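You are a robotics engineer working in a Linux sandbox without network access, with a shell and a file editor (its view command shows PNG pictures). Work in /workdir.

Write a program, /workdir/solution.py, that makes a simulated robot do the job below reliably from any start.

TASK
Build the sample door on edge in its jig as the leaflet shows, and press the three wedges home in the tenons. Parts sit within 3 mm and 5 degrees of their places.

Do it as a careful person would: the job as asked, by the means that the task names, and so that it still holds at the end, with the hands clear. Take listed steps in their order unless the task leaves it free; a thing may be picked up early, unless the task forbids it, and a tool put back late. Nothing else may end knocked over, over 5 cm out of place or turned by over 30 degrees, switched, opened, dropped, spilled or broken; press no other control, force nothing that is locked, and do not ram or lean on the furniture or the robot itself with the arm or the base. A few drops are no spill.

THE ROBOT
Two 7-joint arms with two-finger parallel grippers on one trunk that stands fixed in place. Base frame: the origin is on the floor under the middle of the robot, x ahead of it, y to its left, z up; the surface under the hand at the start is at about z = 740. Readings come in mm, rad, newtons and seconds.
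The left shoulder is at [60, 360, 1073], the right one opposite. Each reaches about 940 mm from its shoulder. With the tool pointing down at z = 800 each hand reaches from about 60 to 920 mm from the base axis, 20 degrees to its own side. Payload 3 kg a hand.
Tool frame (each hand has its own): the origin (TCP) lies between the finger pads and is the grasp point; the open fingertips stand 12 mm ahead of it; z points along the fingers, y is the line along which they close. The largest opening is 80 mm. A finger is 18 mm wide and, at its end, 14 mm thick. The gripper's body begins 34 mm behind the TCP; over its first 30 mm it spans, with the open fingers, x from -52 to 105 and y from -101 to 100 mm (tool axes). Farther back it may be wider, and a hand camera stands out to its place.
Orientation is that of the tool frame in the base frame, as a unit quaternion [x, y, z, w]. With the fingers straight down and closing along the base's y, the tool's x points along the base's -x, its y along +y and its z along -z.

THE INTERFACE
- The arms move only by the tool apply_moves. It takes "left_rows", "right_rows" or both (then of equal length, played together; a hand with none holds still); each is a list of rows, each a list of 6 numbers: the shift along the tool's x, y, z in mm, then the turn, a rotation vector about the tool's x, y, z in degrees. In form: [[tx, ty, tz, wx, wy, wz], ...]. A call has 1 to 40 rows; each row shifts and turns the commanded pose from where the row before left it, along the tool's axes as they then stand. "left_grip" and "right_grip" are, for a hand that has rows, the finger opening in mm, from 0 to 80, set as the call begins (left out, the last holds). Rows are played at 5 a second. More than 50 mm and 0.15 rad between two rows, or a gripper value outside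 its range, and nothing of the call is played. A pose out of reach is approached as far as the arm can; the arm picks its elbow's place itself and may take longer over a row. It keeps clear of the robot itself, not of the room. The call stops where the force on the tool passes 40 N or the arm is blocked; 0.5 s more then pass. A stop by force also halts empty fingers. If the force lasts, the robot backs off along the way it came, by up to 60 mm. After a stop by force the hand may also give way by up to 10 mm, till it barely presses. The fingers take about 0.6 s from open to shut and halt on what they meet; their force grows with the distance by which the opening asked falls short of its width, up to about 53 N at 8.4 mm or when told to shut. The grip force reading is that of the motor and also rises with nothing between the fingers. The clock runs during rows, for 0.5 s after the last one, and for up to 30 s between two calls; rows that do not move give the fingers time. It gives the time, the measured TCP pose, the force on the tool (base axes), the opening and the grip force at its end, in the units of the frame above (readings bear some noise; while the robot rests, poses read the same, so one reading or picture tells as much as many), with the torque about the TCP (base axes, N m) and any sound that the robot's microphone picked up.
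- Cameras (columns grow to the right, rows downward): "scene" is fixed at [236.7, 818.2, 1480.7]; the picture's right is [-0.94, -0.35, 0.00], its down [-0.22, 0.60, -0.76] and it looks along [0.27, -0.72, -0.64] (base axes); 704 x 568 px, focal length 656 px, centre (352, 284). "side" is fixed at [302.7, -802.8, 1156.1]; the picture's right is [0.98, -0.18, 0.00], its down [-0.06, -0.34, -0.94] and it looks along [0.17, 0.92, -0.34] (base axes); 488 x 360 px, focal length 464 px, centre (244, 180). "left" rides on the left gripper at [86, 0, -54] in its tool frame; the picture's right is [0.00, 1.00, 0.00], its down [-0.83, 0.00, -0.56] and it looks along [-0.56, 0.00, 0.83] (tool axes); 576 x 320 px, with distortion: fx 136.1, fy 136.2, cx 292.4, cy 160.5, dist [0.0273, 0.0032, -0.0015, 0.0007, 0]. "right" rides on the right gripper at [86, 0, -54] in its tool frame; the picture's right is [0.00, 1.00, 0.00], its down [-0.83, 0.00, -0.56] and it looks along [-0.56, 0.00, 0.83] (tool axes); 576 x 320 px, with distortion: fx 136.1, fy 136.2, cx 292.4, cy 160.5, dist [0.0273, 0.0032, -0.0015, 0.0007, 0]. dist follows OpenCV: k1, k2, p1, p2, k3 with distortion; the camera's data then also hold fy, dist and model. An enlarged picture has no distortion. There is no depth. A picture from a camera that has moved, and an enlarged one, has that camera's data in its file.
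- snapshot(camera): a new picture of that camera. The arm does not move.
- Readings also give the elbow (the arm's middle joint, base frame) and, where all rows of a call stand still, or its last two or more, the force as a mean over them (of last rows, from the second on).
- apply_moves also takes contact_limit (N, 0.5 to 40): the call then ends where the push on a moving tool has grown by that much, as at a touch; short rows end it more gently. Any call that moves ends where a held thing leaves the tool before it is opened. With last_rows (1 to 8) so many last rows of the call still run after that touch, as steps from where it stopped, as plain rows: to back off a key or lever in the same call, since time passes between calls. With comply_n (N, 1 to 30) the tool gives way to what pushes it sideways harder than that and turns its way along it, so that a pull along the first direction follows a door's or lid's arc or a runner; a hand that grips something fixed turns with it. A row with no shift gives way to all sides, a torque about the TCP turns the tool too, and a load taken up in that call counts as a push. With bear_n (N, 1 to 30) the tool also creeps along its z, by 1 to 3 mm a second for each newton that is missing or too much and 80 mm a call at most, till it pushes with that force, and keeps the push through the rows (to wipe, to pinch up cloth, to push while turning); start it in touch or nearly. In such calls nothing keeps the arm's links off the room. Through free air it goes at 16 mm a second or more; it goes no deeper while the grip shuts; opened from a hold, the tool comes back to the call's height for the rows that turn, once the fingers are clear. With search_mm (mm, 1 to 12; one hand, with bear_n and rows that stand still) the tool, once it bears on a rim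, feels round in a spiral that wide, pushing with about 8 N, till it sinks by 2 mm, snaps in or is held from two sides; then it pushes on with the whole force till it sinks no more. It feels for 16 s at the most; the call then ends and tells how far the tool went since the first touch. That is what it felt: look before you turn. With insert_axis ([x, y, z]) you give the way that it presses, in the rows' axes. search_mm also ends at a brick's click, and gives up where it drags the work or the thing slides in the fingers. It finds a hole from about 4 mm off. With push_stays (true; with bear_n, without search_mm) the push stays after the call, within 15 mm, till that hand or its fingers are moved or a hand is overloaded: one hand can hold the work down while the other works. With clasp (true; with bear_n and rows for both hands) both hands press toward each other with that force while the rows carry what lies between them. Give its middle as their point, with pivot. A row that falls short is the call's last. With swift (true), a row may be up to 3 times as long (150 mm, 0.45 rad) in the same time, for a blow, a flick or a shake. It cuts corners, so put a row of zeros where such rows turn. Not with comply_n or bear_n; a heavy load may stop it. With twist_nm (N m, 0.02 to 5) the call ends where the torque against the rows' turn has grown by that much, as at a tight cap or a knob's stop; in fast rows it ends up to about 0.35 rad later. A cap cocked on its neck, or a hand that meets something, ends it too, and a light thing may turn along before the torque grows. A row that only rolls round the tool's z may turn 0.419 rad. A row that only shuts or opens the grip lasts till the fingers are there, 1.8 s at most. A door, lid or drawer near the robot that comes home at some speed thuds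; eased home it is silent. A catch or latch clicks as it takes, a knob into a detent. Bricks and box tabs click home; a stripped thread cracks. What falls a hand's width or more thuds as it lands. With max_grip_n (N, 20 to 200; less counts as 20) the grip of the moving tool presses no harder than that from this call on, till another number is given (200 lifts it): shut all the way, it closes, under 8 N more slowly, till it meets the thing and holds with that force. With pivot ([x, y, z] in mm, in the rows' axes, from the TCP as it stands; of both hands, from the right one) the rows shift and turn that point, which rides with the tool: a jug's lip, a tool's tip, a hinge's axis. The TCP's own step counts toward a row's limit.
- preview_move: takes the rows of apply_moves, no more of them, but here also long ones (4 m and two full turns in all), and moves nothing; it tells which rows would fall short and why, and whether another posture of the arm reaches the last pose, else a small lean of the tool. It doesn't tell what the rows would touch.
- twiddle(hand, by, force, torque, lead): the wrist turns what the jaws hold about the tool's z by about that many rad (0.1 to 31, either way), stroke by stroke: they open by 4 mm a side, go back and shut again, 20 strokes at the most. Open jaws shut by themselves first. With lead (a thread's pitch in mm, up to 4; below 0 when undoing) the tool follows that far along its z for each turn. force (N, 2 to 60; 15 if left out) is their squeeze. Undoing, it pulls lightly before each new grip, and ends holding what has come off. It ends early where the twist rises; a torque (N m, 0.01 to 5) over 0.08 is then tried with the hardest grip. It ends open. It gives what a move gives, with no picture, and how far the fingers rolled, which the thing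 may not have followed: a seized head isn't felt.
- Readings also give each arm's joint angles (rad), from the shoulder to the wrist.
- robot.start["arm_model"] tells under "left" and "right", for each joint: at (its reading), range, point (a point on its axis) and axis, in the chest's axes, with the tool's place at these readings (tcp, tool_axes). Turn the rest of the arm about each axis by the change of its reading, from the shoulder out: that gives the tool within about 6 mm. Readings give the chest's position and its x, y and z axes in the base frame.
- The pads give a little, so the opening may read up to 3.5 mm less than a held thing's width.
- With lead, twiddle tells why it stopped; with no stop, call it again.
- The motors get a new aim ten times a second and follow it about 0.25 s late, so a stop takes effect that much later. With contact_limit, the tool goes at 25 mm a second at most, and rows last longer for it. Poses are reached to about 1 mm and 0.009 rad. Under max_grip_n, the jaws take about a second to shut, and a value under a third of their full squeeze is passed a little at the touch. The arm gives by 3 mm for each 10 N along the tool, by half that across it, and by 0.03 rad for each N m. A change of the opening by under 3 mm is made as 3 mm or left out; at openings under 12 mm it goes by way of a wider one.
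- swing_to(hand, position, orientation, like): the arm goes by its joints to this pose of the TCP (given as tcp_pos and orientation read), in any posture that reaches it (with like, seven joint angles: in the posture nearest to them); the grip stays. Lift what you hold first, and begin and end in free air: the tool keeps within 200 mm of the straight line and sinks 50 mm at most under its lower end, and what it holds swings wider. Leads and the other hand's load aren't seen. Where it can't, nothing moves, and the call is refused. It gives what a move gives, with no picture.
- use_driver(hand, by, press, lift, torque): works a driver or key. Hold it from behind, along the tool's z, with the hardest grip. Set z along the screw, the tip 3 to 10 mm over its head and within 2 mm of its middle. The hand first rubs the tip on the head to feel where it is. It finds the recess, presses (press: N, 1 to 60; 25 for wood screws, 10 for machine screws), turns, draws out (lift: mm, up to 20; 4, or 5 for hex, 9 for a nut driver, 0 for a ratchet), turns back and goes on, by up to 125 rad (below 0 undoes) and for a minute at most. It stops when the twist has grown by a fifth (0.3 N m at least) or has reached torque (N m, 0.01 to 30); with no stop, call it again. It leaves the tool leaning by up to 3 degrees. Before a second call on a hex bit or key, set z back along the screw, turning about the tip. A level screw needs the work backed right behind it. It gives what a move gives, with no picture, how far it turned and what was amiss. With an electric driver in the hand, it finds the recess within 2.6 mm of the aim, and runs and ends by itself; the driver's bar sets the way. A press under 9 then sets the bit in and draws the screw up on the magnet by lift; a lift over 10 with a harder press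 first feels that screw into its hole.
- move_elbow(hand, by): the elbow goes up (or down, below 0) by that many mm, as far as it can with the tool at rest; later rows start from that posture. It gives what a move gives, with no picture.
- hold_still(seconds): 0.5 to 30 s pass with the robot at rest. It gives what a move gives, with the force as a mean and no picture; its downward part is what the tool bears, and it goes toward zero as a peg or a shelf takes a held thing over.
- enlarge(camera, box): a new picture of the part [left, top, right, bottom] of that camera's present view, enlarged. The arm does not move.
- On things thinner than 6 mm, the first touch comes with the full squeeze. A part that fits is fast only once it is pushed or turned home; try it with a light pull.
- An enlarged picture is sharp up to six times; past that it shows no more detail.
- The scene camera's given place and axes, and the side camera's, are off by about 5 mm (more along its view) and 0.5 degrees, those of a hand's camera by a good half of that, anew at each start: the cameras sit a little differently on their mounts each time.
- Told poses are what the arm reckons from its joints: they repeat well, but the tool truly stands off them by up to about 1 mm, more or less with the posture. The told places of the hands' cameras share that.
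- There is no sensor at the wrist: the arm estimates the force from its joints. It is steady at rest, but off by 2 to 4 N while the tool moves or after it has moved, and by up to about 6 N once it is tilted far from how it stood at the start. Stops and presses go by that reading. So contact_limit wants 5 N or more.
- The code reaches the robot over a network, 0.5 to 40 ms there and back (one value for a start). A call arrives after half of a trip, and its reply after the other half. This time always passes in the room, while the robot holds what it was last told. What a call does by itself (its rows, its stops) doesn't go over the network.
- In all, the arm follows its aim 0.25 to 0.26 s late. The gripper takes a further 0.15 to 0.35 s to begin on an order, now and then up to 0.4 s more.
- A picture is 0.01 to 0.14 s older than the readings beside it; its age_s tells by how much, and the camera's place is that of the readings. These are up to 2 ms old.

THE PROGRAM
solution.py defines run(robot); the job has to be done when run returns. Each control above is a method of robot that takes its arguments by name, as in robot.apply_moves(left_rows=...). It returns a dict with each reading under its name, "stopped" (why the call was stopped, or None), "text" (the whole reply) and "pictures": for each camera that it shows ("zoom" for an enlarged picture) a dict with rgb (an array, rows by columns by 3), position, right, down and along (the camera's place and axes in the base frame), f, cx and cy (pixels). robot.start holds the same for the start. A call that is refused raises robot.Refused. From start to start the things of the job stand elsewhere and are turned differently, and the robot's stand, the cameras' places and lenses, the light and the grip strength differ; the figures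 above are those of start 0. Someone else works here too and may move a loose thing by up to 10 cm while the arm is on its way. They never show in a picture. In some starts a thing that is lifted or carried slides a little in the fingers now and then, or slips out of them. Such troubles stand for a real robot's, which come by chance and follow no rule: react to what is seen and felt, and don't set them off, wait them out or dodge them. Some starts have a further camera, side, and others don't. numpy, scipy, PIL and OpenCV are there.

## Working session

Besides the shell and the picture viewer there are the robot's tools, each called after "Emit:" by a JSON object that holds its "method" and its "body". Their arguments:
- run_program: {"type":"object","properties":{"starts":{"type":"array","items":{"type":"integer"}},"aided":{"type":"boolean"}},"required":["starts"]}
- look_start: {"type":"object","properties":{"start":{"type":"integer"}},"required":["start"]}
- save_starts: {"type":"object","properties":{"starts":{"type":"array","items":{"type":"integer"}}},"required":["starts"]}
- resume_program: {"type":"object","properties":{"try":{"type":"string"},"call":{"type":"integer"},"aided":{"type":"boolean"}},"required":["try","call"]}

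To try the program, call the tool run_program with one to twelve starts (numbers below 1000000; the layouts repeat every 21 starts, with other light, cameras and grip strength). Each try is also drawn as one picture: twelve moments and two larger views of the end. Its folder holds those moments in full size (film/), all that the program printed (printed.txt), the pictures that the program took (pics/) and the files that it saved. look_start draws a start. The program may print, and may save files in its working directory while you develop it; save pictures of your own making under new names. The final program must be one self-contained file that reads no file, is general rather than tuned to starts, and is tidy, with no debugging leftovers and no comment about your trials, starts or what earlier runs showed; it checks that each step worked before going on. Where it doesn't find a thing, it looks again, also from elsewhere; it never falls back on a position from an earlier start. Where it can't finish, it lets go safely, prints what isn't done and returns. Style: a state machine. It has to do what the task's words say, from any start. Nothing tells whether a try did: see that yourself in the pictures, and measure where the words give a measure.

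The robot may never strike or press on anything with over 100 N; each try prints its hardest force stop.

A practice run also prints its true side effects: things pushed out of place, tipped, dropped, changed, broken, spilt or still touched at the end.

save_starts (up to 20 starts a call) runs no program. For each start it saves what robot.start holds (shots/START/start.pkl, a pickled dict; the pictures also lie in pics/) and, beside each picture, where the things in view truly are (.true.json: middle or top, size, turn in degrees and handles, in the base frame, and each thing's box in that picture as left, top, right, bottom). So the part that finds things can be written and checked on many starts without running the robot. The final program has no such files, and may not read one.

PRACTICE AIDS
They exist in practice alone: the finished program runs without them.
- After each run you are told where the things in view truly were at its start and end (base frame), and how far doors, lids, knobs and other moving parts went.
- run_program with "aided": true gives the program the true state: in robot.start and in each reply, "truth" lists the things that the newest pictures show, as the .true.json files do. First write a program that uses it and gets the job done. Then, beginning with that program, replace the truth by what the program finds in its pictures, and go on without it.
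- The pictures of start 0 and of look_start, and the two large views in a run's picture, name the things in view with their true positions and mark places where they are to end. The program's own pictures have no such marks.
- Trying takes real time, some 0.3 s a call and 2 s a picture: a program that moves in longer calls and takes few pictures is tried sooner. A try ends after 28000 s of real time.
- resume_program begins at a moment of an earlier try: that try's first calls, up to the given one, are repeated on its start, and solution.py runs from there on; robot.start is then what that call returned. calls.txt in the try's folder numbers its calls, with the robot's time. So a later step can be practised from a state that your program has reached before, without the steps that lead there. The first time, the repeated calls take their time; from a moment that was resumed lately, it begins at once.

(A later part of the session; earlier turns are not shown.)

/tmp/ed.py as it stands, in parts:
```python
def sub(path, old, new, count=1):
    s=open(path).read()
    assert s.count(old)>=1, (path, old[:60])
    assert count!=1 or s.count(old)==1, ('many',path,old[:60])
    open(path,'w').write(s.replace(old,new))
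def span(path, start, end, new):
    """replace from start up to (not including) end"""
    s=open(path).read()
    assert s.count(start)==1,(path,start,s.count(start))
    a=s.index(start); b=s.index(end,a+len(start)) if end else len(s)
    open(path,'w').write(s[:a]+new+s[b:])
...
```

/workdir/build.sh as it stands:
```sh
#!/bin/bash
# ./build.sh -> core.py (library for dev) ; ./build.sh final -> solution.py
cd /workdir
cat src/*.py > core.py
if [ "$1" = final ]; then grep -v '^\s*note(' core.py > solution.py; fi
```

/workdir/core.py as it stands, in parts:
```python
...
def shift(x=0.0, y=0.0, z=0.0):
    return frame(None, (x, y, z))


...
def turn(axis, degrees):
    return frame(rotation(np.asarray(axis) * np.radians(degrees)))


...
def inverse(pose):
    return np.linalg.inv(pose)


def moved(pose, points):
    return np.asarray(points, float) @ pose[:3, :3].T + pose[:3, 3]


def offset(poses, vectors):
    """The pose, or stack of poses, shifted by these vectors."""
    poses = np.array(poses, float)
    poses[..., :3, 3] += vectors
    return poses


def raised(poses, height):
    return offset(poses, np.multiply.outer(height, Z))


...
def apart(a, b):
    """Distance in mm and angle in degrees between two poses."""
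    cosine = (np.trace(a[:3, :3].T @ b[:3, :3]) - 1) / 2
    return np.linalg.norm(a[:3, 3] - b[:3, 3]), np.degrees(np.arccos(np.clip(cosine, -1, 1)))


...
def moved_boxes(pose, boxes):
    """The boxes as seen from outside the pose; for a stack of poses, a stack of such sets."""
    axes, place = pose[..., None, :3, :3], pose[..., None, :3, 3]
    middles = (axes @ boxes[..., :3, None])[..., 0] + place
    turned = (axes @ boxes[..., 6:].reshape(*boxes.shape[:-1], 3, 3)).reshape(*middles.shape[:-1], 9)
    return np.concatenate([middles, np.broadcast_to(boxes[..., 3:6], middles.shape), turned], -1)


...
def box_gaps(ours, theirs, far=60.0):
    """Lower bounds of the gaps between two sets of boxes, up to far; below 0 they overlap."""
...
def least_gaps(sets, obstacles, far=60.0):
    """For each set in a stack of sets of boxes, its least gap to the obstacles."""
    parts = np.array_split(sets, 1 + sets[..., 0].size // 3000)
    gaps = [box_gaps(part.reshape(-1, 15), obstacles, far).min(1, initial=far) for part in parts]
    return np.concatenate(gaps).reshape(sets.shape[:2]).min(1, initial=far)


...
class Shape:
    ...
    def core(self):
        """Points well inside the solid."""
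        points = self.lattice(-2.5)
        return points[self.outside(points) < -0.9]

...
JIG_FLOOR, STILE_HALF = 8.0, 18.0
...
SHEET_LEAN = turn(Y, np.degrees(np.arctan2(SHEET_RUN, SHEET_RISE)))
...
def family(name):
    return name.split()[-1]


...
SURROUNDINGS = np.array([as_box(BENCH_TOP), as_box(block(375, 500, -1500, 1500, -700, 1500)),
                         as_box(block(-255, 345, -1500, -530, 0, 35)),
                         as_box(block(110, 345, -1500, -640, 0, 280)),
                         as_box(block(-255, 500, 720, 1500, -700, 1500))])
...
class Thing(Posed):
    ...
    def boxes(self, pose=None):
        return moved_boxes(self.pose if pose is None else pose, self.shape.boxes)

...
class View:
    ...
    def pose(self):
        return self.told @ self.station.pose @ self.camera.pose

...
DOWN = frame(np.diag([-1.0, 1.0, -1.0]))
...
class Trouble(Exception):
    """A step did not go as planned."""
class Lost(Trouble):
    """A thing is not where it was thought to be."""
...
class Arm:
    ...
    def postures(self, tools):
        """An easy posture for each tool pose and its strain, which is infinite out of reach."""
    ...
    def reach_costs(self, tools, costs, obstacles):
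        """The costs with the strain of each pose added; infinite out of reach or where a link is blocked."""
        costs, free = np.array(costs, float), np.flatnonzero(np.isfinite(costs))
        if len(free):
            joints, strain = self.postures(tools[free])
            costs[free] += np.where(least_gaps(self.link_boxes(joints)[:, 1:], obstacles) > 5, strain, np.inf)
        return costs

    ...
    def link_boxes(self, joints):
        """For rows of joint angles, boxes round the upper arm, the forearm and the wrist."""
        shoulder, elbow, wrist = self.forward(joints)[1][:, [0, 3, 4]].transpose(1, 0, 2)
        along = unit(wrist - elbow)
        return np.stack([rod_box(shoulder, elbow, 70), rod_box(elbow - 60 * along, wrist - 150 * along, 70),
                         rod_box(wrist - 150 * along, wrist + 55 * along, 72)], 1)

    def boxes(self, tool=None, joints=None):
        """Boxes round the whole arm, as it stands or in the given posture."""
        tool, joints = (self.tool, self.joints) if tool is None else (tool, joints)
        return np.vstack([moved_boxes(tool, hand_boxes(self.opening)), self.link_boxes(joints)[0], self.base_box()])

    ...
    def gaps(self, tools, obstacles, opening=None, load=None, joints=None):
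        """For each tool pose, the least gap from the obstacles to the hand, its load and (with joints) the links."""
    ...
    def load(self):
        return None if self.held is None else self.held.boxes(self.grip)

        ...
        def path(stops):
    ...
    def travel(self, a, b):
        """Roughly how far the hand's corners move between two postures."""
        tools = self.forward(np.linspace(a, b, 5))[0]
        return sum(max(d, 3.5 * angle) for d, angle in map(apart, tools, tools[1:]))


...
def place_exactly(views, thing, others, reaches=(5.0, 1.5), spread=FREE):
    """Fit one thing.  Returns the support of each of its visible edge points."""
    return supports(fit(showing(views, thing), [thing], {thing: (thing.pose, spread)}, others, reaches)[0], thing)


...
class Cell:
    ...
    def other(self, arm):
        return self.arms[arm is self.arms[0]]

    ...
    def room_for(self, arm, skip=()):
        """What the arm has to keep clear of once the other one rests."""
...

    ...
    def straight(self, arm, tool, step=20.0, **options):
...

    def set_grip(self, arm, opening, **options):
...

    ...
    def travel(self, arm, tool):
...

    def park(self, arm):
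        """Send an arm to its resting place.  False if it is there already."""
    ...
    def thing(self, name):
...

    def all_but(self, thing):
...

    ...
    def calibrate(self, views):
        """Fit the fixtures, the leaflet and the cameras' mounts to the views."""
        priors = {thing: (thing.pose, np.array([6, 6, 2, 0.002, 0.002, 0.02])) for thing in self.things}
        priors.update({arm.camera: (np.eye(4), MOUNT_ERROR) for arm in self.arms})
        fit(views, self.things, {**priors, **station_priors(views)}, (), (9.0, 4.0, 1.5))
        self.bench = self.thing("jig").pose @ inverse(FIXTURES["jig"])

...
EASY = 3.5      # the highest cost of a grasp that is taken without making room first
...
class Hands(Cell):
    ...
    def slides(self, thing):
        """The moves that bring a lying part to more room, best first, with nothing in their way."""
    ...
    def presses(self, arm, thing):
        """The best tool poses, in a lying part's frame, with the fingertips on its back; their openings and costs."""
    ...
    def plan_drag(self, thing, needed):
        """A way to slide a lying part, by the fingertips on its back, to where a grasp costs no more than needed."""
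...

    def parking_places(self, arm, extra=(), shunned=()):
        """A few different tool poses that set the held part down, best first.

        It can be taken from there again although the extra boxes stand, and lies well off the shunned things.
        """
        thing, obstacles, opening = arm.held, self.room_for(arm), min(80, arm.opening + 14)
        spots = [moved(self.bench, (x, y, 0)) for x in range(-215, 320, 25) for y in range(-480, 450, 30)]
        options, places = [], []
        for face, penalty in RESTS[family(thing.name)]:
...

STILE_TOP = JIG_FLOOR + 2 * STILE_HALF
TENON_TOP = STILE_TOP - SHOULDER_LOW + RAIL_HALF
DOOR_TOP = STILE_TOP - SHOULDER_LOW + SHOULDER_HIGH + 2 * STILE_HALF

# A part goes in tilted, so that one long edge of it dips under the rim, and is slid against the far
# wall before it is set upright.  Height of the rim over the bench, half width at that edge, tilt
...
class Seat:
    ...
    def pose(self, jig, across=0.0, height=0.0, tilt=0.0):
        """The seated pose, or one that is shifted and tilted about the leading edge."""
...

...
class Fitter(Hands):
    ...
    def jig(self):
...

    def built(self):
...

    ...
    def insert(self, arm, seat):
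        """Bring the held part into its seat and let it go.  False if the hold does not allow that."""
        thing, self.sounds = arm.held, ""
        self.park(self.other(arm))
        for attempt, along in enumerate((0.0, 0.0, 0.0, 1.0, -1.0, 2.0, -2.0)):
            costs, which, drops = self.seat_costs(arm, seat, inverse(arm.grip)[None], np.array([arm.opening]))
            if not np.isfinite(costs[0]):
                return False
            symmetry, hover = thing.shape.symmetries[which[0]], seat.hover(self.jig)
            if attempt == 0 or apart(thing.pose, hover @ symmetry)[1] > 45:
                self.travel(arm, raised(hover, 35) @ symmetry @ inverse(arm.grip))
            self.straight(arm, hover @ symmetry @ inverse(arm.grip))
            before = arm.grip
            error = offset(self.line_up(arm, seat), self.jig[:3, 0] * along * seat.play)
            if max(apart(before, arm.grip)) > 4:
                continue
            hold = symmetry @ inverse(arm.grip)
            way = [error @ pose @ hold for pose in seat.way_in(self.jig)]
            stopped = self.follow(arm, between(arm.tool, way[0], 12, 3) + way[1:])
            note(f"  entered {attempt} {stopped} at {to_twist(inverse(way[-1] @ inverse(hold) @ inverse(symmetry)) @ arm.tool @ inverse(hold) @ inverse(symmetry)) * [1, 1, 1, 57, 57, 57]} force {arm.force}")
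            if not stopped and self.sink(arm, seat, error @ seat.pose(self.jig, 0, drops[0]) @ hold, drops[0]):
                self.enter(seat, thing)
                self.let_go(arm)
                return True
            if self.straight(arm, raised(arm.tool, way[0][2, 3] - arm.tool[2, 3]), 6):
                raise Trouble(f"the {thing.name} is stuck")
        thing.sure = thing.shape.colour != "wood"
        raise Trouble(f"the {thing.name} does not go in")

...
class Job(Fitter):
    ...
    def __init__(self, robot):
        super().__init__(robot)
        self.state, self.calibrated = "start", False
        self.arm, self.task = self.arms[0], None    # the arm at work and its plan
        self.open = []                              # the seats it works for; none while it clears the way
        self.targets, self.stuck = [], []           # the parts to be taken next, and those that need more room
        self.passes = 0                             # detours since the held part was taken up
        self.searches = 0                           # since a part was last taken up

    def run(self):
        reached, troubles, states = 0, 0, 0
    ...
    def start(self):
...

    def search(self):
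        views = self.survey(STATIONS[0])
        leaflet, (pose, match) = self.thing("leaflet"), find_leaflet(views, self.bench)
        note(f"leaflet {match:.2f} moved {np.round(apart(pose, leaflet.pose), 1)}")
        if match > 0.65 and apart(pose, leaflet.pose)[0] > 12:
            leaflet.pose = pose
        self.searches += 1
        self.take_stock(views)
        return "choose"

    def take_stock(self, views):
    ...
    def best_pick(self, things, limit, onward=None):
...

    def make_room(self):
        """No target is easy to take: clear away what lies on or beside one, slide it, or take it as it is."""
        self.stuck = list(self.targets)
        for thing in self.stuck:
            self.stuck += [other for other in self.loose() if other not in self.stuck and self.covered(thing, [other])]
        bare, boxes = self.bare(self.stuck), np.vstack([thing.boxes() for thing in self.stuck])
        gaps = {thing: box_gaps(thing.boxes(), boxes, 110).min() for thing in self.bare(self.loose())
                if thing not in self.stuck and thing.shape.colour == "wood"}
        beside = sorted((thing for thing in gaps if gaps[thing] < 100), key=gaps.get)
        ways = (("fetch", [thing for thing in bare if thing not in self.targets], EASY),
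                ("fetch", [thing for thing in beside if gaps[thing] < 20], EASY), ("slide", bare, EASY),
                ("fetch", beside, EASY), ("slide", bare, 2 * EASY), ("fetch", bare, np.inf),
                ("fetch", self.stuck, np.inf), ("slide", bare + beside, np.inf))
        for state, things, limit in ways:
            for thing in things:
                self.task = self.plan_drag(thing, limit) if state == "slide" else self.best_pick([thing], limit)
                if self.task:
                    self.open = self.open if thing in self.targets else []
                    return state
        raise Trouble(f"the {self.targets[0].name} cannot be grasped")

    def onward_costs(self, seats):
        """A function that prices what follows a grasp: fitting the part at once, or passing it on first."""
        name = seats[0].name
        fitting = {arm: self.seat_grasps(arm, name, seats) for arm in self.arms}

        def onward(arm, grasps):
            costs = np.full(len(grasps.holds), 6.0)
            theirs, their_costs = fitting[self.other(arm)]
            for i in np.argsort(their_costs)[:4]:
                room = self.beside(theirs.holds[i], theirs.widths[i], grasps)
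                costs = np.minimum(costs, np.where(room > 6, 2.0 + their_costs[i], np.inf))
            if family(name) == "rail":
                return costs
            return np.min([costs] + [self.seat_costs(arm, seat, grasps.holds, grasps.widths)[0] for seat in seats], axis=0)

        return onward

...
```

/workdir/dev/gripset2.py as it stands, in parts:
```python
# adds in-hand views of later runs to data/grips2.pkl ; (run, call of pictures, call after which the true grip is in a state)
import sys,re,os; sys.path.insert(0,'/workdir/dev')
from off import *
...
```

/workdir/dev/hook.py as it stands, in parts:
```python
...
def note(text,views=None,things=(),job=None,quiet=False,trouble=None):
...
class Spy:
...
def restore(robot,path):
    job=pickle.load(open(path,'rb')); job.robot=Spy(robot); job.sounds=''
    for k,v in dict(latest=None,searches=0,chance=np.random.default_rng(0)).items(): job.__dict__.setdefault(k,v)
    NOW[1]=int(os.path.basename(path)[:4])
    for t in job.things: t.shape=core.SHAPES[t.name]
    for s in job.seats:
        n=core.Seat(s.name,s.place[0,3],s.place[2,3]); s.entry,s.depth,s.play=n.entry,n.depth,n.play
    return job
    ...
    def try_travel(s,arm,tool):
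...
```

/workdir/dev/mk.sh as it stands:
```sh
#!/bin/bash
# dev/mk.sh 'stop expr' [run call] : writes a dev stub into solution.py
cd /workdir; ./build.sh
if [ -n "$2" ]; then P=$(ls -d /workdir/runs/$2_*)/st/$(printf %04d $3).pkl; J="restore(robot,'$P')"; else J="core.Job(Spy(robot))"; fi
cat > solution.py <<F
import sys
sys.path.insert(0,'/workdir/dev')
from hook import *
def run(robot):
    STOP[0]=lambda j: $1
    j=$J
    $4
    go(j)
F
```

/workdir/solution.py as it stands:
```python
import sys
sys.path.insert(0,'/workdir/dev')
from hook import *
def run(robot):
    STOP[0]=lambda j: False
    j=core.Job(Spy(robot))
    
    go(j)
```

```bash
cd /workdir && cat dev/fake.py; cat /tmp/t4.py; sed -n 178,224p src/50_finding.py
```

```text
# kinematic fake: python dev/fake.py [-v] [-d prob] [-s seed] N...
import sys,time,pickle,traceback,getopt
sys.path.insert(0,'/workdir'); sys.dont_write_bytecode=True
import numpy as np, core
from core import *
np.set_printoptions(precision=1,suppress=True,linewidth=200)
opts,args=getopt.getopt(sys.argv[1:],'vd:s:m:'); opts=dict(opts)
VERB='-v' in opts; DROP=float(opts.get('-d',0)); SEED=int(opts.get('-s',0)); MOVE=float(opts.get('-m',0))
LOG=[]
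def note(t,quiet=False,trouble=None,job=None,**k):
    if trouble is not None and not isinstance(trouble,Trouble): t+=traceback.format_exc()
    if job is not None: job.trace.append(job.state)
    if not quiet: LOG.append(t)
    if VERB and not quiet and not t.startswith(('check','seen','grip','confirm','line_up','  ','==','view','meet','pass_on')): print(t)
core.note=note; core.print=lambda *a: None
core.look_for=lambda views,thing,poses,*a,**k:(0.8 if poses[0][2,3]<(thing.pose[2,3]+2) else 0.1,poses[0])
core.in_fingers=lambda views,thing,*a:(0.8,thing.pose)
core.coloured_share=lambda *a:(1.0,50)
core.fit=lambda *a,**k:None; core.station_priors=lambda v:{}
core.groove_darkness=lambda views,rail,side,o: 0.6 if rail.truth=='lock rail' or side==rail.groove else 0
core.stile_evidence=lambda views,st,o: np.array([10.0*(v.name==st.truth and apart(v.pose,st.pose)[1]<1) for v in variants(STILES,st.pose)])
class Robot:
    class Refused(Exception): pass
    def __init__(s,start): s.start=start; s.calls=0; s.width=None; s.t=0
    def reply(s,stopped=None):
        r={'stopped':stopped,'heard':'snap'}
        for a in s.job.arms:
            t,q,o=s.st[a.name]; n=a.name
            r.update({n+'_orientation':Rotation.from_matrix(t[:3,:3]).as_quat(),n+'_tcp_pos':t[:3,3],n+'_joint angles':q,n+'_gripper_width':o,n+'_ft_force':np.zeros(3)})
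        return r
    def preview_move(s,**k): return {'text':'every row is in reach'}
    def move_elbow(s,hand,by):
        a=next(a for a in s.job.arms if a.name==hand); s.st[hand][1]=a.postures(a.tool)[0][0]; return s.reply()
    def apply_moves(s,**k):
        s.calls+=1; stopped=None
        for a in s.job.arms:
            rows=k.get(a.name+'_rows')
            if not rows: continue
            assert len(rows)<=40
            t,q,o=s.st[a.name]
            for r in rows:
                if np.linalg.norm(r[:3])>50 or np.linalg.norm(r[3:])>8.59: raise s.Refused('row too long')
                t=t@from_twist(np.r_[r[:3],np.radians(r[3:])]); qq,ok=a.solve(t,q,8); q=qq[0]
            qq,ok=a.solve(t,q,12)
            if not ok[0]: t=a.forward(qq)[0][0]
            g=k.get(a.name+'_grip')
            if g is not None: o=g if g>0 or s.width is None else s.width
            s.st[a.name]=[t,qq[0],o]; s.t+=len(rows)/5+.5
            if k.get('contact_limit')==5: stopped='touch'
        return s.reply(stopped)
class Fake(Job):
    def shoot(s,*a,**k): return [None]
    def arm_error(s,*a): return np.eye(4)
    def start(s): return 'choose'
    def search(s): s.survey(STATIONS[0]); return 'choose'
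    def close_on(s,arm,thing,tool,way,grasp):
        s.robot.width=min(w for _,w,_ in SITES[family(thing.name)] if abs(w-grasp.widths)<6); super().close_on(arm,thing,tool,way,grasp); s.robot.width=None
    def identify(s,h):
        super().identify(h); h.held.groove=1
    def scatter(s,thing,at,spread):
        for i in range(500):
            face=FLAT[s.rng.integers(2 if family(thing.name) in('board','wedge') else 4)][0] if family(thing.name)!='stile' else turn(X,90*s.rng.integers(4))
            face=raised(face,-moved(face,thing.shape.corners)[:,2].min())
            p=shift(*(at[:2]+s.rng.uniform(-1,1,2)*(spread+i/5)),s.bench[2,3])@turn(Z,s.rng.uniform(0,360))@face
            ob=s.room([thing])
            if box_gaps(thing.boxes(raised(p,2)),ob).min()>0 and s.on_bench(p[:3,3],15): break
        thing.pose=p; thing.sure=thing.shape.colour!='wood' or family(thing.name)=='stile' and abs(p[2,2])>.9; note(f'SCATTER {thing.name} at {moved(inverse(s.bench),p[:3,3])}'); s.drops+=1
    def deliver(s):
        if s.rng.random()<DROP:
            th,s.arm.held=s.arm.held,None; s.scatter(th,th.pose[:3,3]+s.rng.random()*(s.bench[:3,3]-th.pose[:3,3]),40); raise Lost('slipped')
        return super().deliver()
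    def set_down(s,arm,*a):
        th=arm.held
        if not super().set_down(arm,*a): return False
        th.pose=raised(th.pose,3)
        if np.abs(th.pose[2,:3]).max()<.995: s.scatter(th,th.pose[:3,3],10)
        return True
for n in map(int,args):
    c=pickle.load(open(f'/workdir/data/d{n}.pkl','rb'))['cell']
    r=Robot(pickle.load(open(f'/workdir/shots/{n}/start.pkl','rb'))); j=Fake(r); r.job=j; r.st={a.name:[a.rest,a.rest_joints[0],80] for a in j.arms}; j.take(r.reply())
    j.bench=c.bench; j.things=[Thing(t.name,SHAPES[t.name],t.pose) for t in c.things]; j.trace=[]; j.rng=np.random.default_rng(n+100*SEED); j.drops=0; j.calibrated=True
    j.things+=[Thing(('white' if i in(2,3) else 'red')+' board',SHAPES['red board'],j.thing('board rack').pose@p) for i,p in enumerate(RACK_SLOTS)]+[Thing('wedge',SHAPES['wedge'],j.thing('wedge stand').pose@p) for p in WEDGE_SLOTS]
    rails=[t for t in j.things if family(t.name)=='rail']
    for i,t in enumerate(j.rng.permutation(rails)): t.truth='end rail' if i else 'lock rail'; t.groove=j.rng.choice([-1,1])
    for t in j.things[5:]:
        t.loose=True; t.sure=family(t.name)!='rail'
        if t.name in STILES: t.truth=t.name
    if MOVE:
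        for t in j.rng.permutation(j.things[5:10])[:int(MOVE)]: j.scatter(t,t.pose[:3,3],70)
    LOG.clear(); t0=time.time(); j.run(); j.robot=None; j.__class__=Job; pickle.dump(j,open(f"/tmp/fake{n}.pkl","wb"))
    undone=[s.name for s in j.seats if not s.settled]
    print(n,'OK' if not undone else f'FAIL {undone[0]}',f'calls {r.calls} cpu {time.time()-t0:.0f} drops {j.drops}',{k:j.trace.count(k) for k in('slide','put_aside','search','recover')},'passes',sum(l.startswith('pass_on') for l in LOG),'worst',max([0]+[float(l.split("cost ")[1].split()[0]) for l in LOG if l.startswith("fetch")]),sorted(set(l[8:] for l in LOG if l.startswith('TROUBLE'))),flush=True)
import sys,pickle,time
sys.path.insert(0,'/workdir')
import numpy as np, core
from core import *
np.set_printoptions(precision=1,suppress=True,linewidth=200)
core.note=lambda t,**k:print('     ',t)
for n in map(int,sys.argv[2:]):
    j=pickle.load(open(f'/workdir/data/stuck{n}.pkl','rb'))
    for t in j.things: t.shape=SHAPES[t.name]
    L=j.thing('leaflet'); L.pose=offset(L.pose,float(sys.argv[1])*X); t=j.targets[0]; t0=time.time()
    p=j.plan_pick(t); top=t.pose[:3,3]+Z*(t.pose[2,3]-j.bench[2,3]); s=j.slides(t)
    print(n,t.name,'pick',p and p.cost,'slides',len(s),[(tuple((m@t.pose-t.pose)[:2,3].round().astype(int).tolist()),round(apart(m,np.eye(4))[1])) for m in s[:4]]); j.plan_drag(t,np.inf); print(f'      {time.time()-t0:.0f}s')
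        """Pairs of cells that may lie toward the two ends of the shape; each blob of the hull gets its share."""
        chance, length = np.random.default_rng(0), (shape.high - shape.low).max()
        weights, volume = self.fresh ** 2, np.zeros(self.solid.shape, bool)
        volume[self.cells] = weights > 0
        blobs = ndimage.label(ndimage.maximum_filter(volume, 1 + int(length / 40)), np.ones((3, 3, 3)))[0][self.cells]
        borne = weights * (1 - self.afloat(shape, self.points[:, None]))
        sizes, pairs = np.bincount(blobs, borne, minlength=1), [np.zeros((0, 2, 3))]
        for blob in np.argsort(-sizes)[:min(15, (sizes > 2).sum())]:
            a, b = (chance.choice(self.points[blobs == blob], 100000, p=each[blobs == blob] / each[blobs == blob].sum())
                    for each in (borne, weights))
            span = np.linalg.norm(b - a, axis=1)
            good = (span > 0.4 * length) & (span < length) & (np.abs(b - a)[:, 2] < 0.9 * span)
            pairs.append(np.stack([a, b], 1)[good][:int(min(4 * sizes[blob] + 150, 6000, 30 * length))])
        return np.concatenate(pairs).transpose(1, 0, 2)

    def guesses(self, shape, count):
        """Up to so many different poses in which the shape fills the hull well."""
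        chance, size = np.random.default_rng(0), shape.high - shape.low
        a, b = self.pairs(shape)
        if not len(a):
            return []
        along = unit(b - a)
        side = unit(np.cross(Z, along))
        side = np.where(chance.random((len(a), 1)) < 0.5, side, np.cross(along, side))
        seeds = np.tile(np.eye(4), (len(a), 1, 1))
        seeds[:, :3, :3] = np.roll(np.stack([along, side, np.cross(along, side)], -1), size.argmax(), -1)
        seeds[:, :3, 3] = (a + b) / 2
        spread = np.r_[size / 25 + 2, np.where(size == size.max(), 0.3, 14 / size.max())]
        shell = shape.lattice(7.0)
        shell = shell[shape.outside(shell) > 6]

        def score(trials):
            spill = np.maximum(self.at(self.field, posed_points(trials, shell)), 0).mean(1)
            return self.filling(shape, trials) - 0.7 * spill

        poses, values = climb(score, seeds, spread, 40)
        found = []
        for pose, value in zip(poses, values):
            if value > max(0.05, 0.5 * values[0]) and all(apart(pose, other)[0] > 15 for other in found):
                found.append(pose)
        return found[:count]


def showing(views, thing):
    """The views that hold a good part of the thing."""
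    points = moved(thing.pose, thing.shape.points[::4])
    return [view for view in views if view.holds(*view.project(points)).mean() > 0.15]
```

```bash
cd /workdir && cat > /tmp/t5.py <<'E'
import sys,pickle
sys.path.insert(0,'/workdir')
import numpy as np, core
from core import *
np.set_printoptions(precision=0,suppress=True,linewidth=200)
for n in map(int,sys.argv[1:]):
    j=pickle.load(open(f'/tmp/fake{n}.pkl','rb'))
    B=inverse(j.bench); L=B@j.thing('leaflet').pose
    print(n,'bench',j.bench[:2,3],'leaflet',L[:2,3],round(np.degrees(np.arctan2(L[1,0],L[0,0]))),'built',len(j.built()))
    for t in j.targets:
        p=B@t.pose; print('    ',t.name,p[:3,3],'along',100*p[:3,:3]@t.shape.length_axis,'attempts',t.attempts)
E
python /tmp/t5.py 3 4 8 12 13; for n in 3 4 8 12 13; do cp /tmp/fake$n.pkl data/stuck1$(printf %02d $n).pkl; done; python - <<'E'
import json,glob
for f in glob.glob('/workdir/shots/19/pics/*scene*.true.json'):
    d=json.load(open(f)); d=d if isinstance(d,list) else d.get('things',d)
    for t in d:
        if 'rail' in t['name'] or 'leaflet' in t['name']: print({k:t[k] for k in t if k in('name','centre','yaw','tilt')})
E
grep -o "lock rail middle [^;]*" runs/037_start40/*.txt | head -2
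```

```text
3 bench [706. -79.] leaflet [138.   0.] 0 built 13
     wedge [ 51. -16.   4.] along [15. 99.  0.] attempts []
4 bench [606.  20.] leaflet [125. -60.] 3 built 9
     red board [  68. -172.    4.] along [-23. -97.   0.] attempts ['right', 'right']
8 bench [456. -29.] leaflet [138.  -0.] 0 built 8
     red board [ 66. 172.   4.] along [ 19. -98.  -0.] attempts ['right', 'left', 'left']
     red board [ 104. -180.    4.] along [18. 98.  0.] attempts ['right', 'right', 'right']
12 bench [655.  19.] leaflet [130. -51.] -2 built 3
     end rail [73. 69. 11.] along [-24. -97.  -0.] attempts []
13 bench [ 657. -130.] leaflet [126.  84.] -5 built 3
     end rail [74. 85. 11.] along [-18.  98.   0.] attempts []
{'name': 'end rail', 'centre': [740.0, -7.0, 758.0], 'yaw': 147.0, 'tilt': 90}
{'name': 'lock rail', 'centre': [743.0, 111.0, 818.0], 'yaw': -179.0, 'tilt': 60}
{'name': 'end rail', 'centre': [819.0, 432.0, 751.0], 'yaw': -120.0, 'tilt': 90}
{'name': 'leaflet', 'centre': [872.0, 67.0, 873.0], 'yaw': -97.0, 'tilt': 0}
```

```bash
cd /workdir && cat dev/ed.py; grep -n "^FREE\|^NEARLY\|^FIRM\|^SLID\|^LYING\|^SEATED\|ARM_ERROR =\|MOUNT_ERROR =" -A1 src/*.py | cut -c1-200; grep -n "def find_leaflet" -A28 src/50_finding.py; grep -n "^def " src/10_geometry.py
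```

```text
def sub(path, old, new, count=1):
    s=open(path).read()
    assert s.count(old)>=1, (path, old[:60])
    assert count!=1 or s.count(old)==1, ('many',path,old[:60])
    open(path,'w').write(s.replace(old,new))
def span(path, start, end, new):
    """replace from start up to (not including) end"""
    s=open(path).read()
    assert s.count(start)==1,(path,start,s.count(start))
    a=s.index(start); b=s.index(end,a+len(start)) if end else len(s)
    open(path,'w').write(s[:a]+new+s[b:])
G,M,V,A,F,R,C,H,D,J=['/workdir/src/'+n+'.py' for n in '10_geometry 20_models 30_vision 40_arm 50_finding 55_grasps 60_cell 70_hands 80_door 90_job'.split()]
src/30_vision.py:9:ARM_ERROR = np.array([0.7, 0.7, 0.7, 0.002, 0.002, 0.002])
src/30_vision.py:10:MOUNT_ERROR = np.array([3.0, 3.0, 3.0, 0.006, 0.006, 0.006])
src/30_vision.py:11:FREE = np.array([30.0, 30.0, 30.0, 0.3, 0.3, 0.3])
src/30_vision.py:12:NEARLY = np.array([3.0, 3.0, 3.0, 0.03, 0.03, 0.03])
src/30_vision.py:13:LYING = np.array([3.0, 0.2, 3.0, 0.003, 0.03, 0.003])
src/30_vision.py:14:SEATED = np.array([1.0, 1.0, 2.0, 0.01, 0.015, 0.01])
src/30_vision.py:15:FIRM = np.array([0.8, 0.6, 0.8, 0.01, 0.015, 0.01])     # how well a grip is known, in the tool's axes
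src/30_vision.py:16:SLID = np.array([4.0, 1.0, 4.0, 0.02, 0.1, 0.02])       # and how well once the part has slid
src/30_vision.py-17-
82:def find_leaflet(views, bench):
83-    """The leaflet's pose, from its white sheet against the green top, and how well it matches."""
84-    across = np.linspace(-200, 200, 11)
85-    groups = [([(0.57 * z, y, z) for y in across for z in (5, 14)], "white"),
86-              ([(0.57 * z, y, z) for y in across for z in (40, 80, 140)], "white"),
87-              ([(x, y, 0) for y in across for x in (-5, -20)], "green")]
88-    for side, (y, colour) in itertools.product((-1, 1), ((203, "white"), (217, "green"))):
89-        groups.append(([(0.57 * z, side * y, z) for z in (0, 8, 16, 25, 40, 60)], colour))
90-
91-    def score(poses):
92-        total = 0
93-        for points, colour in groups:
94-            points = posed_points(poses, np.array(points))
95-            votes = {"white": 0.5, "green": 0.5}
96-            for view in views:
97-                pixels, depth = view.project(points)
98-                for name in votes:
99-                    votes[name] += (view.holds(pixels, depth) & (view.coloured(name, pixels) == 1)).sum(1)
100-            total += np.log(0.1 + votes[colour] / sum(votes.values())) / len(groups)
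101-        return np.exp(total) - 0.1
102-
103-    seeds = [bench @ shift(x, y) @ turn(Z, yaw) for x, y, yaw
104-             in itertools.product(range(60, 260, 15), range(-200, 201, 20), range(-18, 19, 6))]
105-    poses, values = climb(score, seeds, np.array([8, 15, 0, 0, 0, 0.05]), 4, 12)
106-    return poses[0], values[0]
107-
108-
109-class Hull:
110-    """The room over the bench that looks like one colour from all sides and that no known thing explains."""
7:def first(pair):
11:def unit(v):
16:def frame(axes=None, place=(0, 0, 0)):
24:def shift(x=0.0, y=0.0, z=0.0):
28:def rotation(vector):
32:def rotation_vector(axes):
36:def turn(axis, degrees):
43:def inverse(pose):
47:def moved(pose, points):
51:def offset(poses, vectors):
58:def raised(poses, height):
62:def from_twist(twist):
66:def to_twist(pose):
70:def adjoint(pose):
78:def apart(a, b):
84:def between(a, b, step, degrees, count=1):
93:def block(x0, x1, y0, y1, z0, z1):
97:def loft(*levels):
103:def mirrored(pieces, axis):
108:def as_box(corners, pose=None):
115:def moved_boxes(pose, boxes):
123:def grown(boxes, margin):
127:def rod_box(a, b, radius):
136:def box_gaps(ours, theirs, far=60.0):
162:def least_gaps(sets, obstacles, far=60.0):
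169:def rays_into_boxes(origin, rays, boxes):
```

```bash
cd /workdir && cat > /tmp/e.py <<'E'
import sys; sys.path.insert(0,'/workdir/dev')
from ed import *
sub(V,"LYING = np.array(","STANDING = np.array([6.0, 6.0, 2.0, 0.002, 0.002, 0.02])\nLYING = np.array(")
sub(C,"priors = {thing: (thing.pose, np.array([6, 6, 2, 0.002, 0.002, 0.02])) for thing in self.things}","priors = {thing: (thing.pose, STANDING) for thing in self.things}")
sub(J,"""            leaflet.pose = pose
        self.searches += 1
""","""            leaflet.pose = pose
        place_exactly(views, leaflet, self.all_but(leaflet), (9.0, 4.0, 1.5), STANDING)
        note(f"leaflet at {moved(inverse(self.bench), leaflet.pose[:3, 3])}", views=views[:6], things=[leaflet])
        self.searches += 1
""")
sub(J,"""        self.searches = 0                           # since a part was last taken up
""","""        self.searches = 0                           # since a part was last taken up
        self.leeway = 38.0                          # how far the leaflet may still be pushed back
""")
span(J,"""        ways = (("fetch", [thing for thing in bare if thing not in self.targets], EASY),""","    def onward_costs",'''        ways = (("fetch", [thing for thing in bare if thing not in self.targets], EASY),
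                ("fetch", [thing for thing in beside if gaps[thing] < 20], EASY), ("slide", bare, EASY),
                ("fetch", beside, EASY), ("slide", bare, 2 * EASY), ("fetch", bare, np.inf),
                ("fetch", self.stuck, np.inf), ("slide", bare + beside, np.inf))
        cornered = self.leeway and box_gaps(self.thing("leaflet").boxes(), boxes, 130).min() < 120
        if cornered:
            ways = ways[:-1] if all(len(thing.attempts) < 3 for thing in self.stuck) else ()
        for state, things, limit in ways:
            for thing in things:
                self.task = self.plan_drag(thing, limit) if state == "slide" else self.best_pick([thing], limit)
                if self.task:
                    self.open = self.open if thing in self.targets else []
                    return state
        if cornered:
            return "widen"
        raise Trouble(f"the {self.targets[0].name} cannot be grasped")

    def widen(self):
        """Make room for a hand between the door and the leaflet, once."""
        distance, self.leeway = self.leeway, 0.0
        self.push_leaflet(distance)
        return "search"

''')
sub(H,"    def parking_places(",'''    def push_leaflet(self, distance):
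        """Slide the leaflet back by up to that distance, with the open fingertips low on its sheet."""
        leaflet, options = self.thing("leaflet"), []
        distance = min(distance, box_gaps(leaflet.boxes(), moved_boxes(self.bench, SURROUNDINGS[1:])).min() - 3)
        back = leaflet.pose[:3, 0]
        for arm, rise, tilt in itertools.product(self.arms, range(50, 161, 15), (15, 30, 45)):
            tool = leaflet.pose @ SHEET_LEAN @ shift(z=rise) @ inverse(SHEET_LEAN) @ turn(Y, -tilt) @ DOWN @ shift(9, 0, -12)
            tools = np.array([raised(offset(tool, -15 * back), 40), offset(tool, -15 * back), offset(tool, distance * back)])
            room = self.room_for(arm, [leaflet])
            cost = np.where(arm.gaps(tools, room, 80) > 8, rise / 30, np.inf)
            options.append((arm.reach_costs(tools, cost, room).max(), arm, tools))
        cost, arm, (above, before, end) = min(options, key=first)
        note(f"push leaflet {distance:.0f} cost {cost:.1f} {arm.name} at {before[:3, 3]} z {before[:3, 2]}")
        if not np.isfinite(cost) or distance < 8:
            raise Trouble("the leaflet cannot be pushed back")
        self.park(self.other(arm))
        self.set_grip(arm, 80)
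        self.travel(arm, above)
        if not self.straight(arm, before, 10):
            self.straight(arm, end, 4, contact_limit=15)
            leaflet.pose = offset(leaflet.pose, back * max(0, (arm.tool - end)[:3, 3] @ back + distance))
        self.straight(arm, above)

    def parking_places(''')
sub(D,"""                self.travel(arm, raised(hover, 35) @ symmetry @ inverse(arm.grip))
""","""                above = raised(hover, 35) @ symmetry @ inverse(arm.grip)
                if not (self.built() and self.try_travel(arm, offset(above, FRONT * self.jig[:3, 1]))):
                    self.travel(arm, above)
""")
sub(D,"""# A part goes in tilted,""","""FRONT = 50.0    # parts come to the door from so far on its open side

# A part goes in tilted,""")
sub(D,"+ 2 * STILE_HALF\n\nFRONT","+ 2 * STILE_HALF\nFRONT")
sub('/workdir/dev/hook.py',"dict(latest=None,","dict(leeway=38.0,latest=None,")
sub('/workdir/dev/fake.py',"core.fit=lambda","core.place_exactly=lambda *a,**k:None; core.fit=lambda")
E
python /tmp/e.py && ./build.sh && export OMP_NUM_THREADS=1 && (python dev/fake.py -d 0.1 -s 1 3 4 8 > /tmp/fa.txt 2>&1 &  python dev/fake.py -d 0.1 -s 1 12 13 1 > /tmp/fb.txt 2>&1; wait); cat /tmp/fa.txt /tmp/fb.txt; python /tmp/t5.py 3 4 8 12 13
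```

```text
3 FAIL wedge calls 335 cpu 73 drops 1 {'slide': 1, 'put_aside': 1, 'search': 12, 'recover': 12} passes 3 worst 2.9 ['slipped', 'the leaflet cannot be pushed back', 'the wedge cannot be grasped']
4 OK calls 398 cpu 99 drops 4 {'slide': 3, 'put_aside': 3, 'search': 5, 'recover': 4} passes 7 worst 2.0 ['slipped']
8 OK calls 496 cpu 143 drops 8 {'slide': 6, 'put_aside': 2, 'search': 10, 'recover': 11} passes 8 worst 2.9 ['slipped', 'the hands find no place to meet']
12 OK calls 321 cpu 76 drops 3 {'slide': 2, 'put_aside': 0, 'search': 4, 'recover': 3} passes 5 worst 3.0 ['slipped']
13 FAIL end rail calls 195 cpu 45 drops 1 {'slide': 1, 'put_aside': 1, 'search': 12, 'recover': 11} passes 2 worst 2.5 ['slipped', 'the end rail cannot be grasped']
1 OK calls 344 cpu 78 drops 3 {'slide': 3, 'put_aside': 2, 'search': 3, 'recover': 3} passes 6 worst 2.0 ['slipped']
3 bench [706. -79.] leaflet [138.   0.] 0 built 13
     wedge [ 51. -16.   4.] along [15. 99.  0.] attempts []
4 bench [606.  20.] leaflet [163. -58.] 3 built 14
     wedge [  -0. -132.  203.] along [ -0.   0. 100.] attempts []
8 bench [456. -29.] leaflet [176.  -0.] 0 built 14
     wedge [  0.   0. 203.] along [  0.  -0. 100.] attempts []
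12 bench [655.  19.] leaflet [168. -52.] -2 built 14
     wedge [   0. -132.  203.] along [  0.   0. 100.] attempts []
13 bench [ 657. -130.] leaflet [162.  81.] -5 built 3
     end rail [74. 85. 11.] along [-18.  98.   0.] attempts []
```

```bash
cd /workdir && cp /tmp/fake13.pkl data/stuck113.pkl && cat > /tmp/t6.py <<'E'
import sys,pickle,time
sys.path.insert(0,'/workdir')
import numpy as np, core
from core import *
np.set_printoptions(precision=1,suppress=True,linewidth=200)
core.note=lambda t,**k:print('     ',t)
j=pickle.load(open('/workdir/data/stuck113.pkl','rb'))
t=j.targets[0]
for a in j.arms:
    p=j.presses(a,t); print(a.name,len(p[0]),p[2][:5])
s=j.slides(t); print(len(s),[(tuple((m@t.pose-t.pose)[:2,3].round().astype(int).tolist()),round(apart(m,np.eye(4))[1])) for m in s[:14]])
print(box_gaps(t.boxes(),j.room([t])).min(1))
j=pickle.load(open('/workdir/data/stuck103.pkl','rb'))
leaflet=j.thing('leaflet'); back=leaflet.pose[:3,0]; distance=38
for arm, rise, tilt in itertools.product(j.arms, range(50, 201, 30), (15, 30, 45)):
    tool = leaflet.pose @ SHEET_LEAN @ shift(z=rise) @ inverse(SHEET_LEAN) @ turn(Y, -tilt) @ DOWN @ shift(9, 0, -12)
    tools = np.array([raised(offset(tool, -15 * back), 40), offset(tool, -15 * back), offset(tool, distance * back)])
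    room = j.room_for(arm, [leaflet]); jt,st=arm.postures(tools)
    print(arm.name,rise,tilt,arm.gaps(tools,room,80),st,least_gaps(arm.link_boxes(jt)[:,1:],room))
E
python /tmp/t6.py
```

```text
left 0 []
right 0 []
61 [((-3, 55), 18), ((2, 55), 12), ((8, 55), 12), ((-4, 55), 12), ((3, 55), 18), ((19, -230), 6), ((25, -230), 6), ((31, -230), 6), ((37, -230), 6), ((43, -230), 6), ((49, -230), 6), ((-10, 55), 12), ((32, -230), 12), ((38, -230), 12)]
[0.  6.5]
left 50 15 [-0.8 -0.7 42.7] [inf inf inf] [-44.9 -37.8 -32.1]
left 50 30 [ -8.5 -21.7  24.2] [inf inf inf] [-35.3 -52.3  39.7]
left 50 45 [-35.7 -53.2 -43.2] [ 2. inf inf] [-51.4 -54.3 -42.5]
left 80 15 [14.1 14.1 60. ] [inf inf inf] [  0.4 -33.3 -29.8]
left 80 30 [ 6.3  4.2 50.1] [inf inf inf] [-18.5 -38.7  -2. ]
left 80 45 [-23.5 -51.7 -14.2] [inf inf inf] [-53.7 -53.5 -65.4]
left 110 15 [29. 29. 60.] [inf inf inf] [ 31.1 -21.3 -55.2]
left 110 30 [21.2 21.2 60. ] [inf inf inf] [  0.5 -19.   60. ]
left 110 45 [  5.5 -22.8  14.7] [inf inf inf] [-27.8 -53.7 -63.6]
left 140 15 [43.9 43.9 60. ] [inf inf inf] [-52.5 -14.3 -55.5]
left 140 30 [36.1 36.1 60. ] [inf inf inf] [ 18.6 -17.8  55.6]
left 140 45 [34.4  6.2 43.6] [inf inf inf] [-20.9 -40.8  -3. ]
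left 170 15 [60.  58.8 60. ] [inf inf inf] [  1.7  -7.6 -55.1]
left 170 30 [51. 51. 60.] [inf inf inf] [ 41.3 -36.2 -28.8]
left 170 45 [53.1 35.1 60. ] [inf inf inf] [  0.1 -33.1 -25.3]
left 200 15 [60. 60. 60.] [inf inf inf] [-55.9 -55.6 -54.9]
left 200 30 [60. 60. 60.] [inf inf inf] [ 60.   49.1 -21.9]
left 200 45 [60. 60. 60.] [inf inf inf] [ 24.9 -12.4 -31. ]
right 50 15 [-0.8 -0.7 42.7] [0.1 0.3 inf] [-24.5 -47.9 -33.6]
right 50 30 [ -8.5 -21.7  24.2] [ 0.  0. inf] [-41.3 -59.6 -81.4]
right 50 45 [-35.7 -53.2 -43.2] [0.1 0.  0.5] [-34.6 -55.7 -80. ]
right 80 15 [14.1 14.1 60. ] [0.8 1.2 inf] [  6.6 -32.9 -24.9]
right 80 30 [ 6.3  4.2 50.1] [ 0.  0. inf] [-24.5 -60.7 -54.7]
right 80 45 [-23.5 -51.7 -14.2] [0.1 0.  1. ] [-36.2 -55.  -97.4]
right 110 15 [29. 29. 60.] [inf inf inf] [ 33.2  -6.5 -90. ]
right 110 30 [21.2 21.2 60. ] [ 0.  0. inf] [-18.2 -38.5 -27.8]
right 110 45 [  5.5 -22.8  14.7] [0.1 0.1 inf] [-35.5 -56.2 -73.1]
right 140 15 [43.9 43.9 60. ] [inf inf inf] [ 57.8  18.9 -74.1]
right 140 30 [36.1 36.1 60. ] [0.1 0.2 inf] [ 13.3 -26.1 -17.9]
right 140 45 [34.4  6.2 43.6] [0.1 0.  inf] [-15.1 -51.8 -50.6]
right 170 15 [60.  58.8 60. ] [inf inf inf] [60.  37.5 60. ]
right 170 30 [51. 51. 60.] [0.8 1.  inf] [ 43.4   3.5 -19.5]
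right 170 45 [53.1 35.1 60. ] [ 0.  0. inf] [ -7.6 -26.9 -24.4]
right 200 15 [60. 60. 60.] [inf inf inf] [-25.3  44.8  60. ]
right 200 30 [60. 60. 60.] [inf inf inf] [60.  28.4 26. ]
right 200 45 [60. 60. 60.] [0.1 0.2 inf] [ 20.4 -16.9  -6.8]
```

```bash
cd /workdir && cat >> dev/hook.py <<'E'

def inject_behind(plan,seed=0):
    """dev only: drop one part of each listed family behind the door"""
    rng=np.random.default_rng(seed+int(abs(SPY[0].start['left_tcp_pos'][0])*10)); plan=[[f,int(rng.integers({'board':6,'wedge':3,'rail':3,'stile':2}[f]))] for f in plan]
    line_up=core.Fitter.line_up
    def f(s,arm,seat):
        hit=False
        for p in plan:
            if p[0]==core.family(arm.held.name):
                p[1]-=1; hit|=p[1]==-1
        if not hit: return line_up(s,arm,seat)
        s.straight(arm,core.raised(arm.tool,20)); s.straight(arm,core.offset(arm.tool,-rng.uniform(20,50)*s.jig[:3,1])); th,arm.held=arm.held,None
        note(f'INJECT behind drop {th.name} at {th.pose[:3,3]}'); s.set_grip(arm,min(80,arm.opening+14)); s.set_grip(arm,0)
        raise core.Lost(f'the {th.name} has left the fingers')
    core.Fitter.line_up=f
E
dev/mk.sh False "" "" "inject_behind(['board','wedge'])"
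```

```text
(no output)
```

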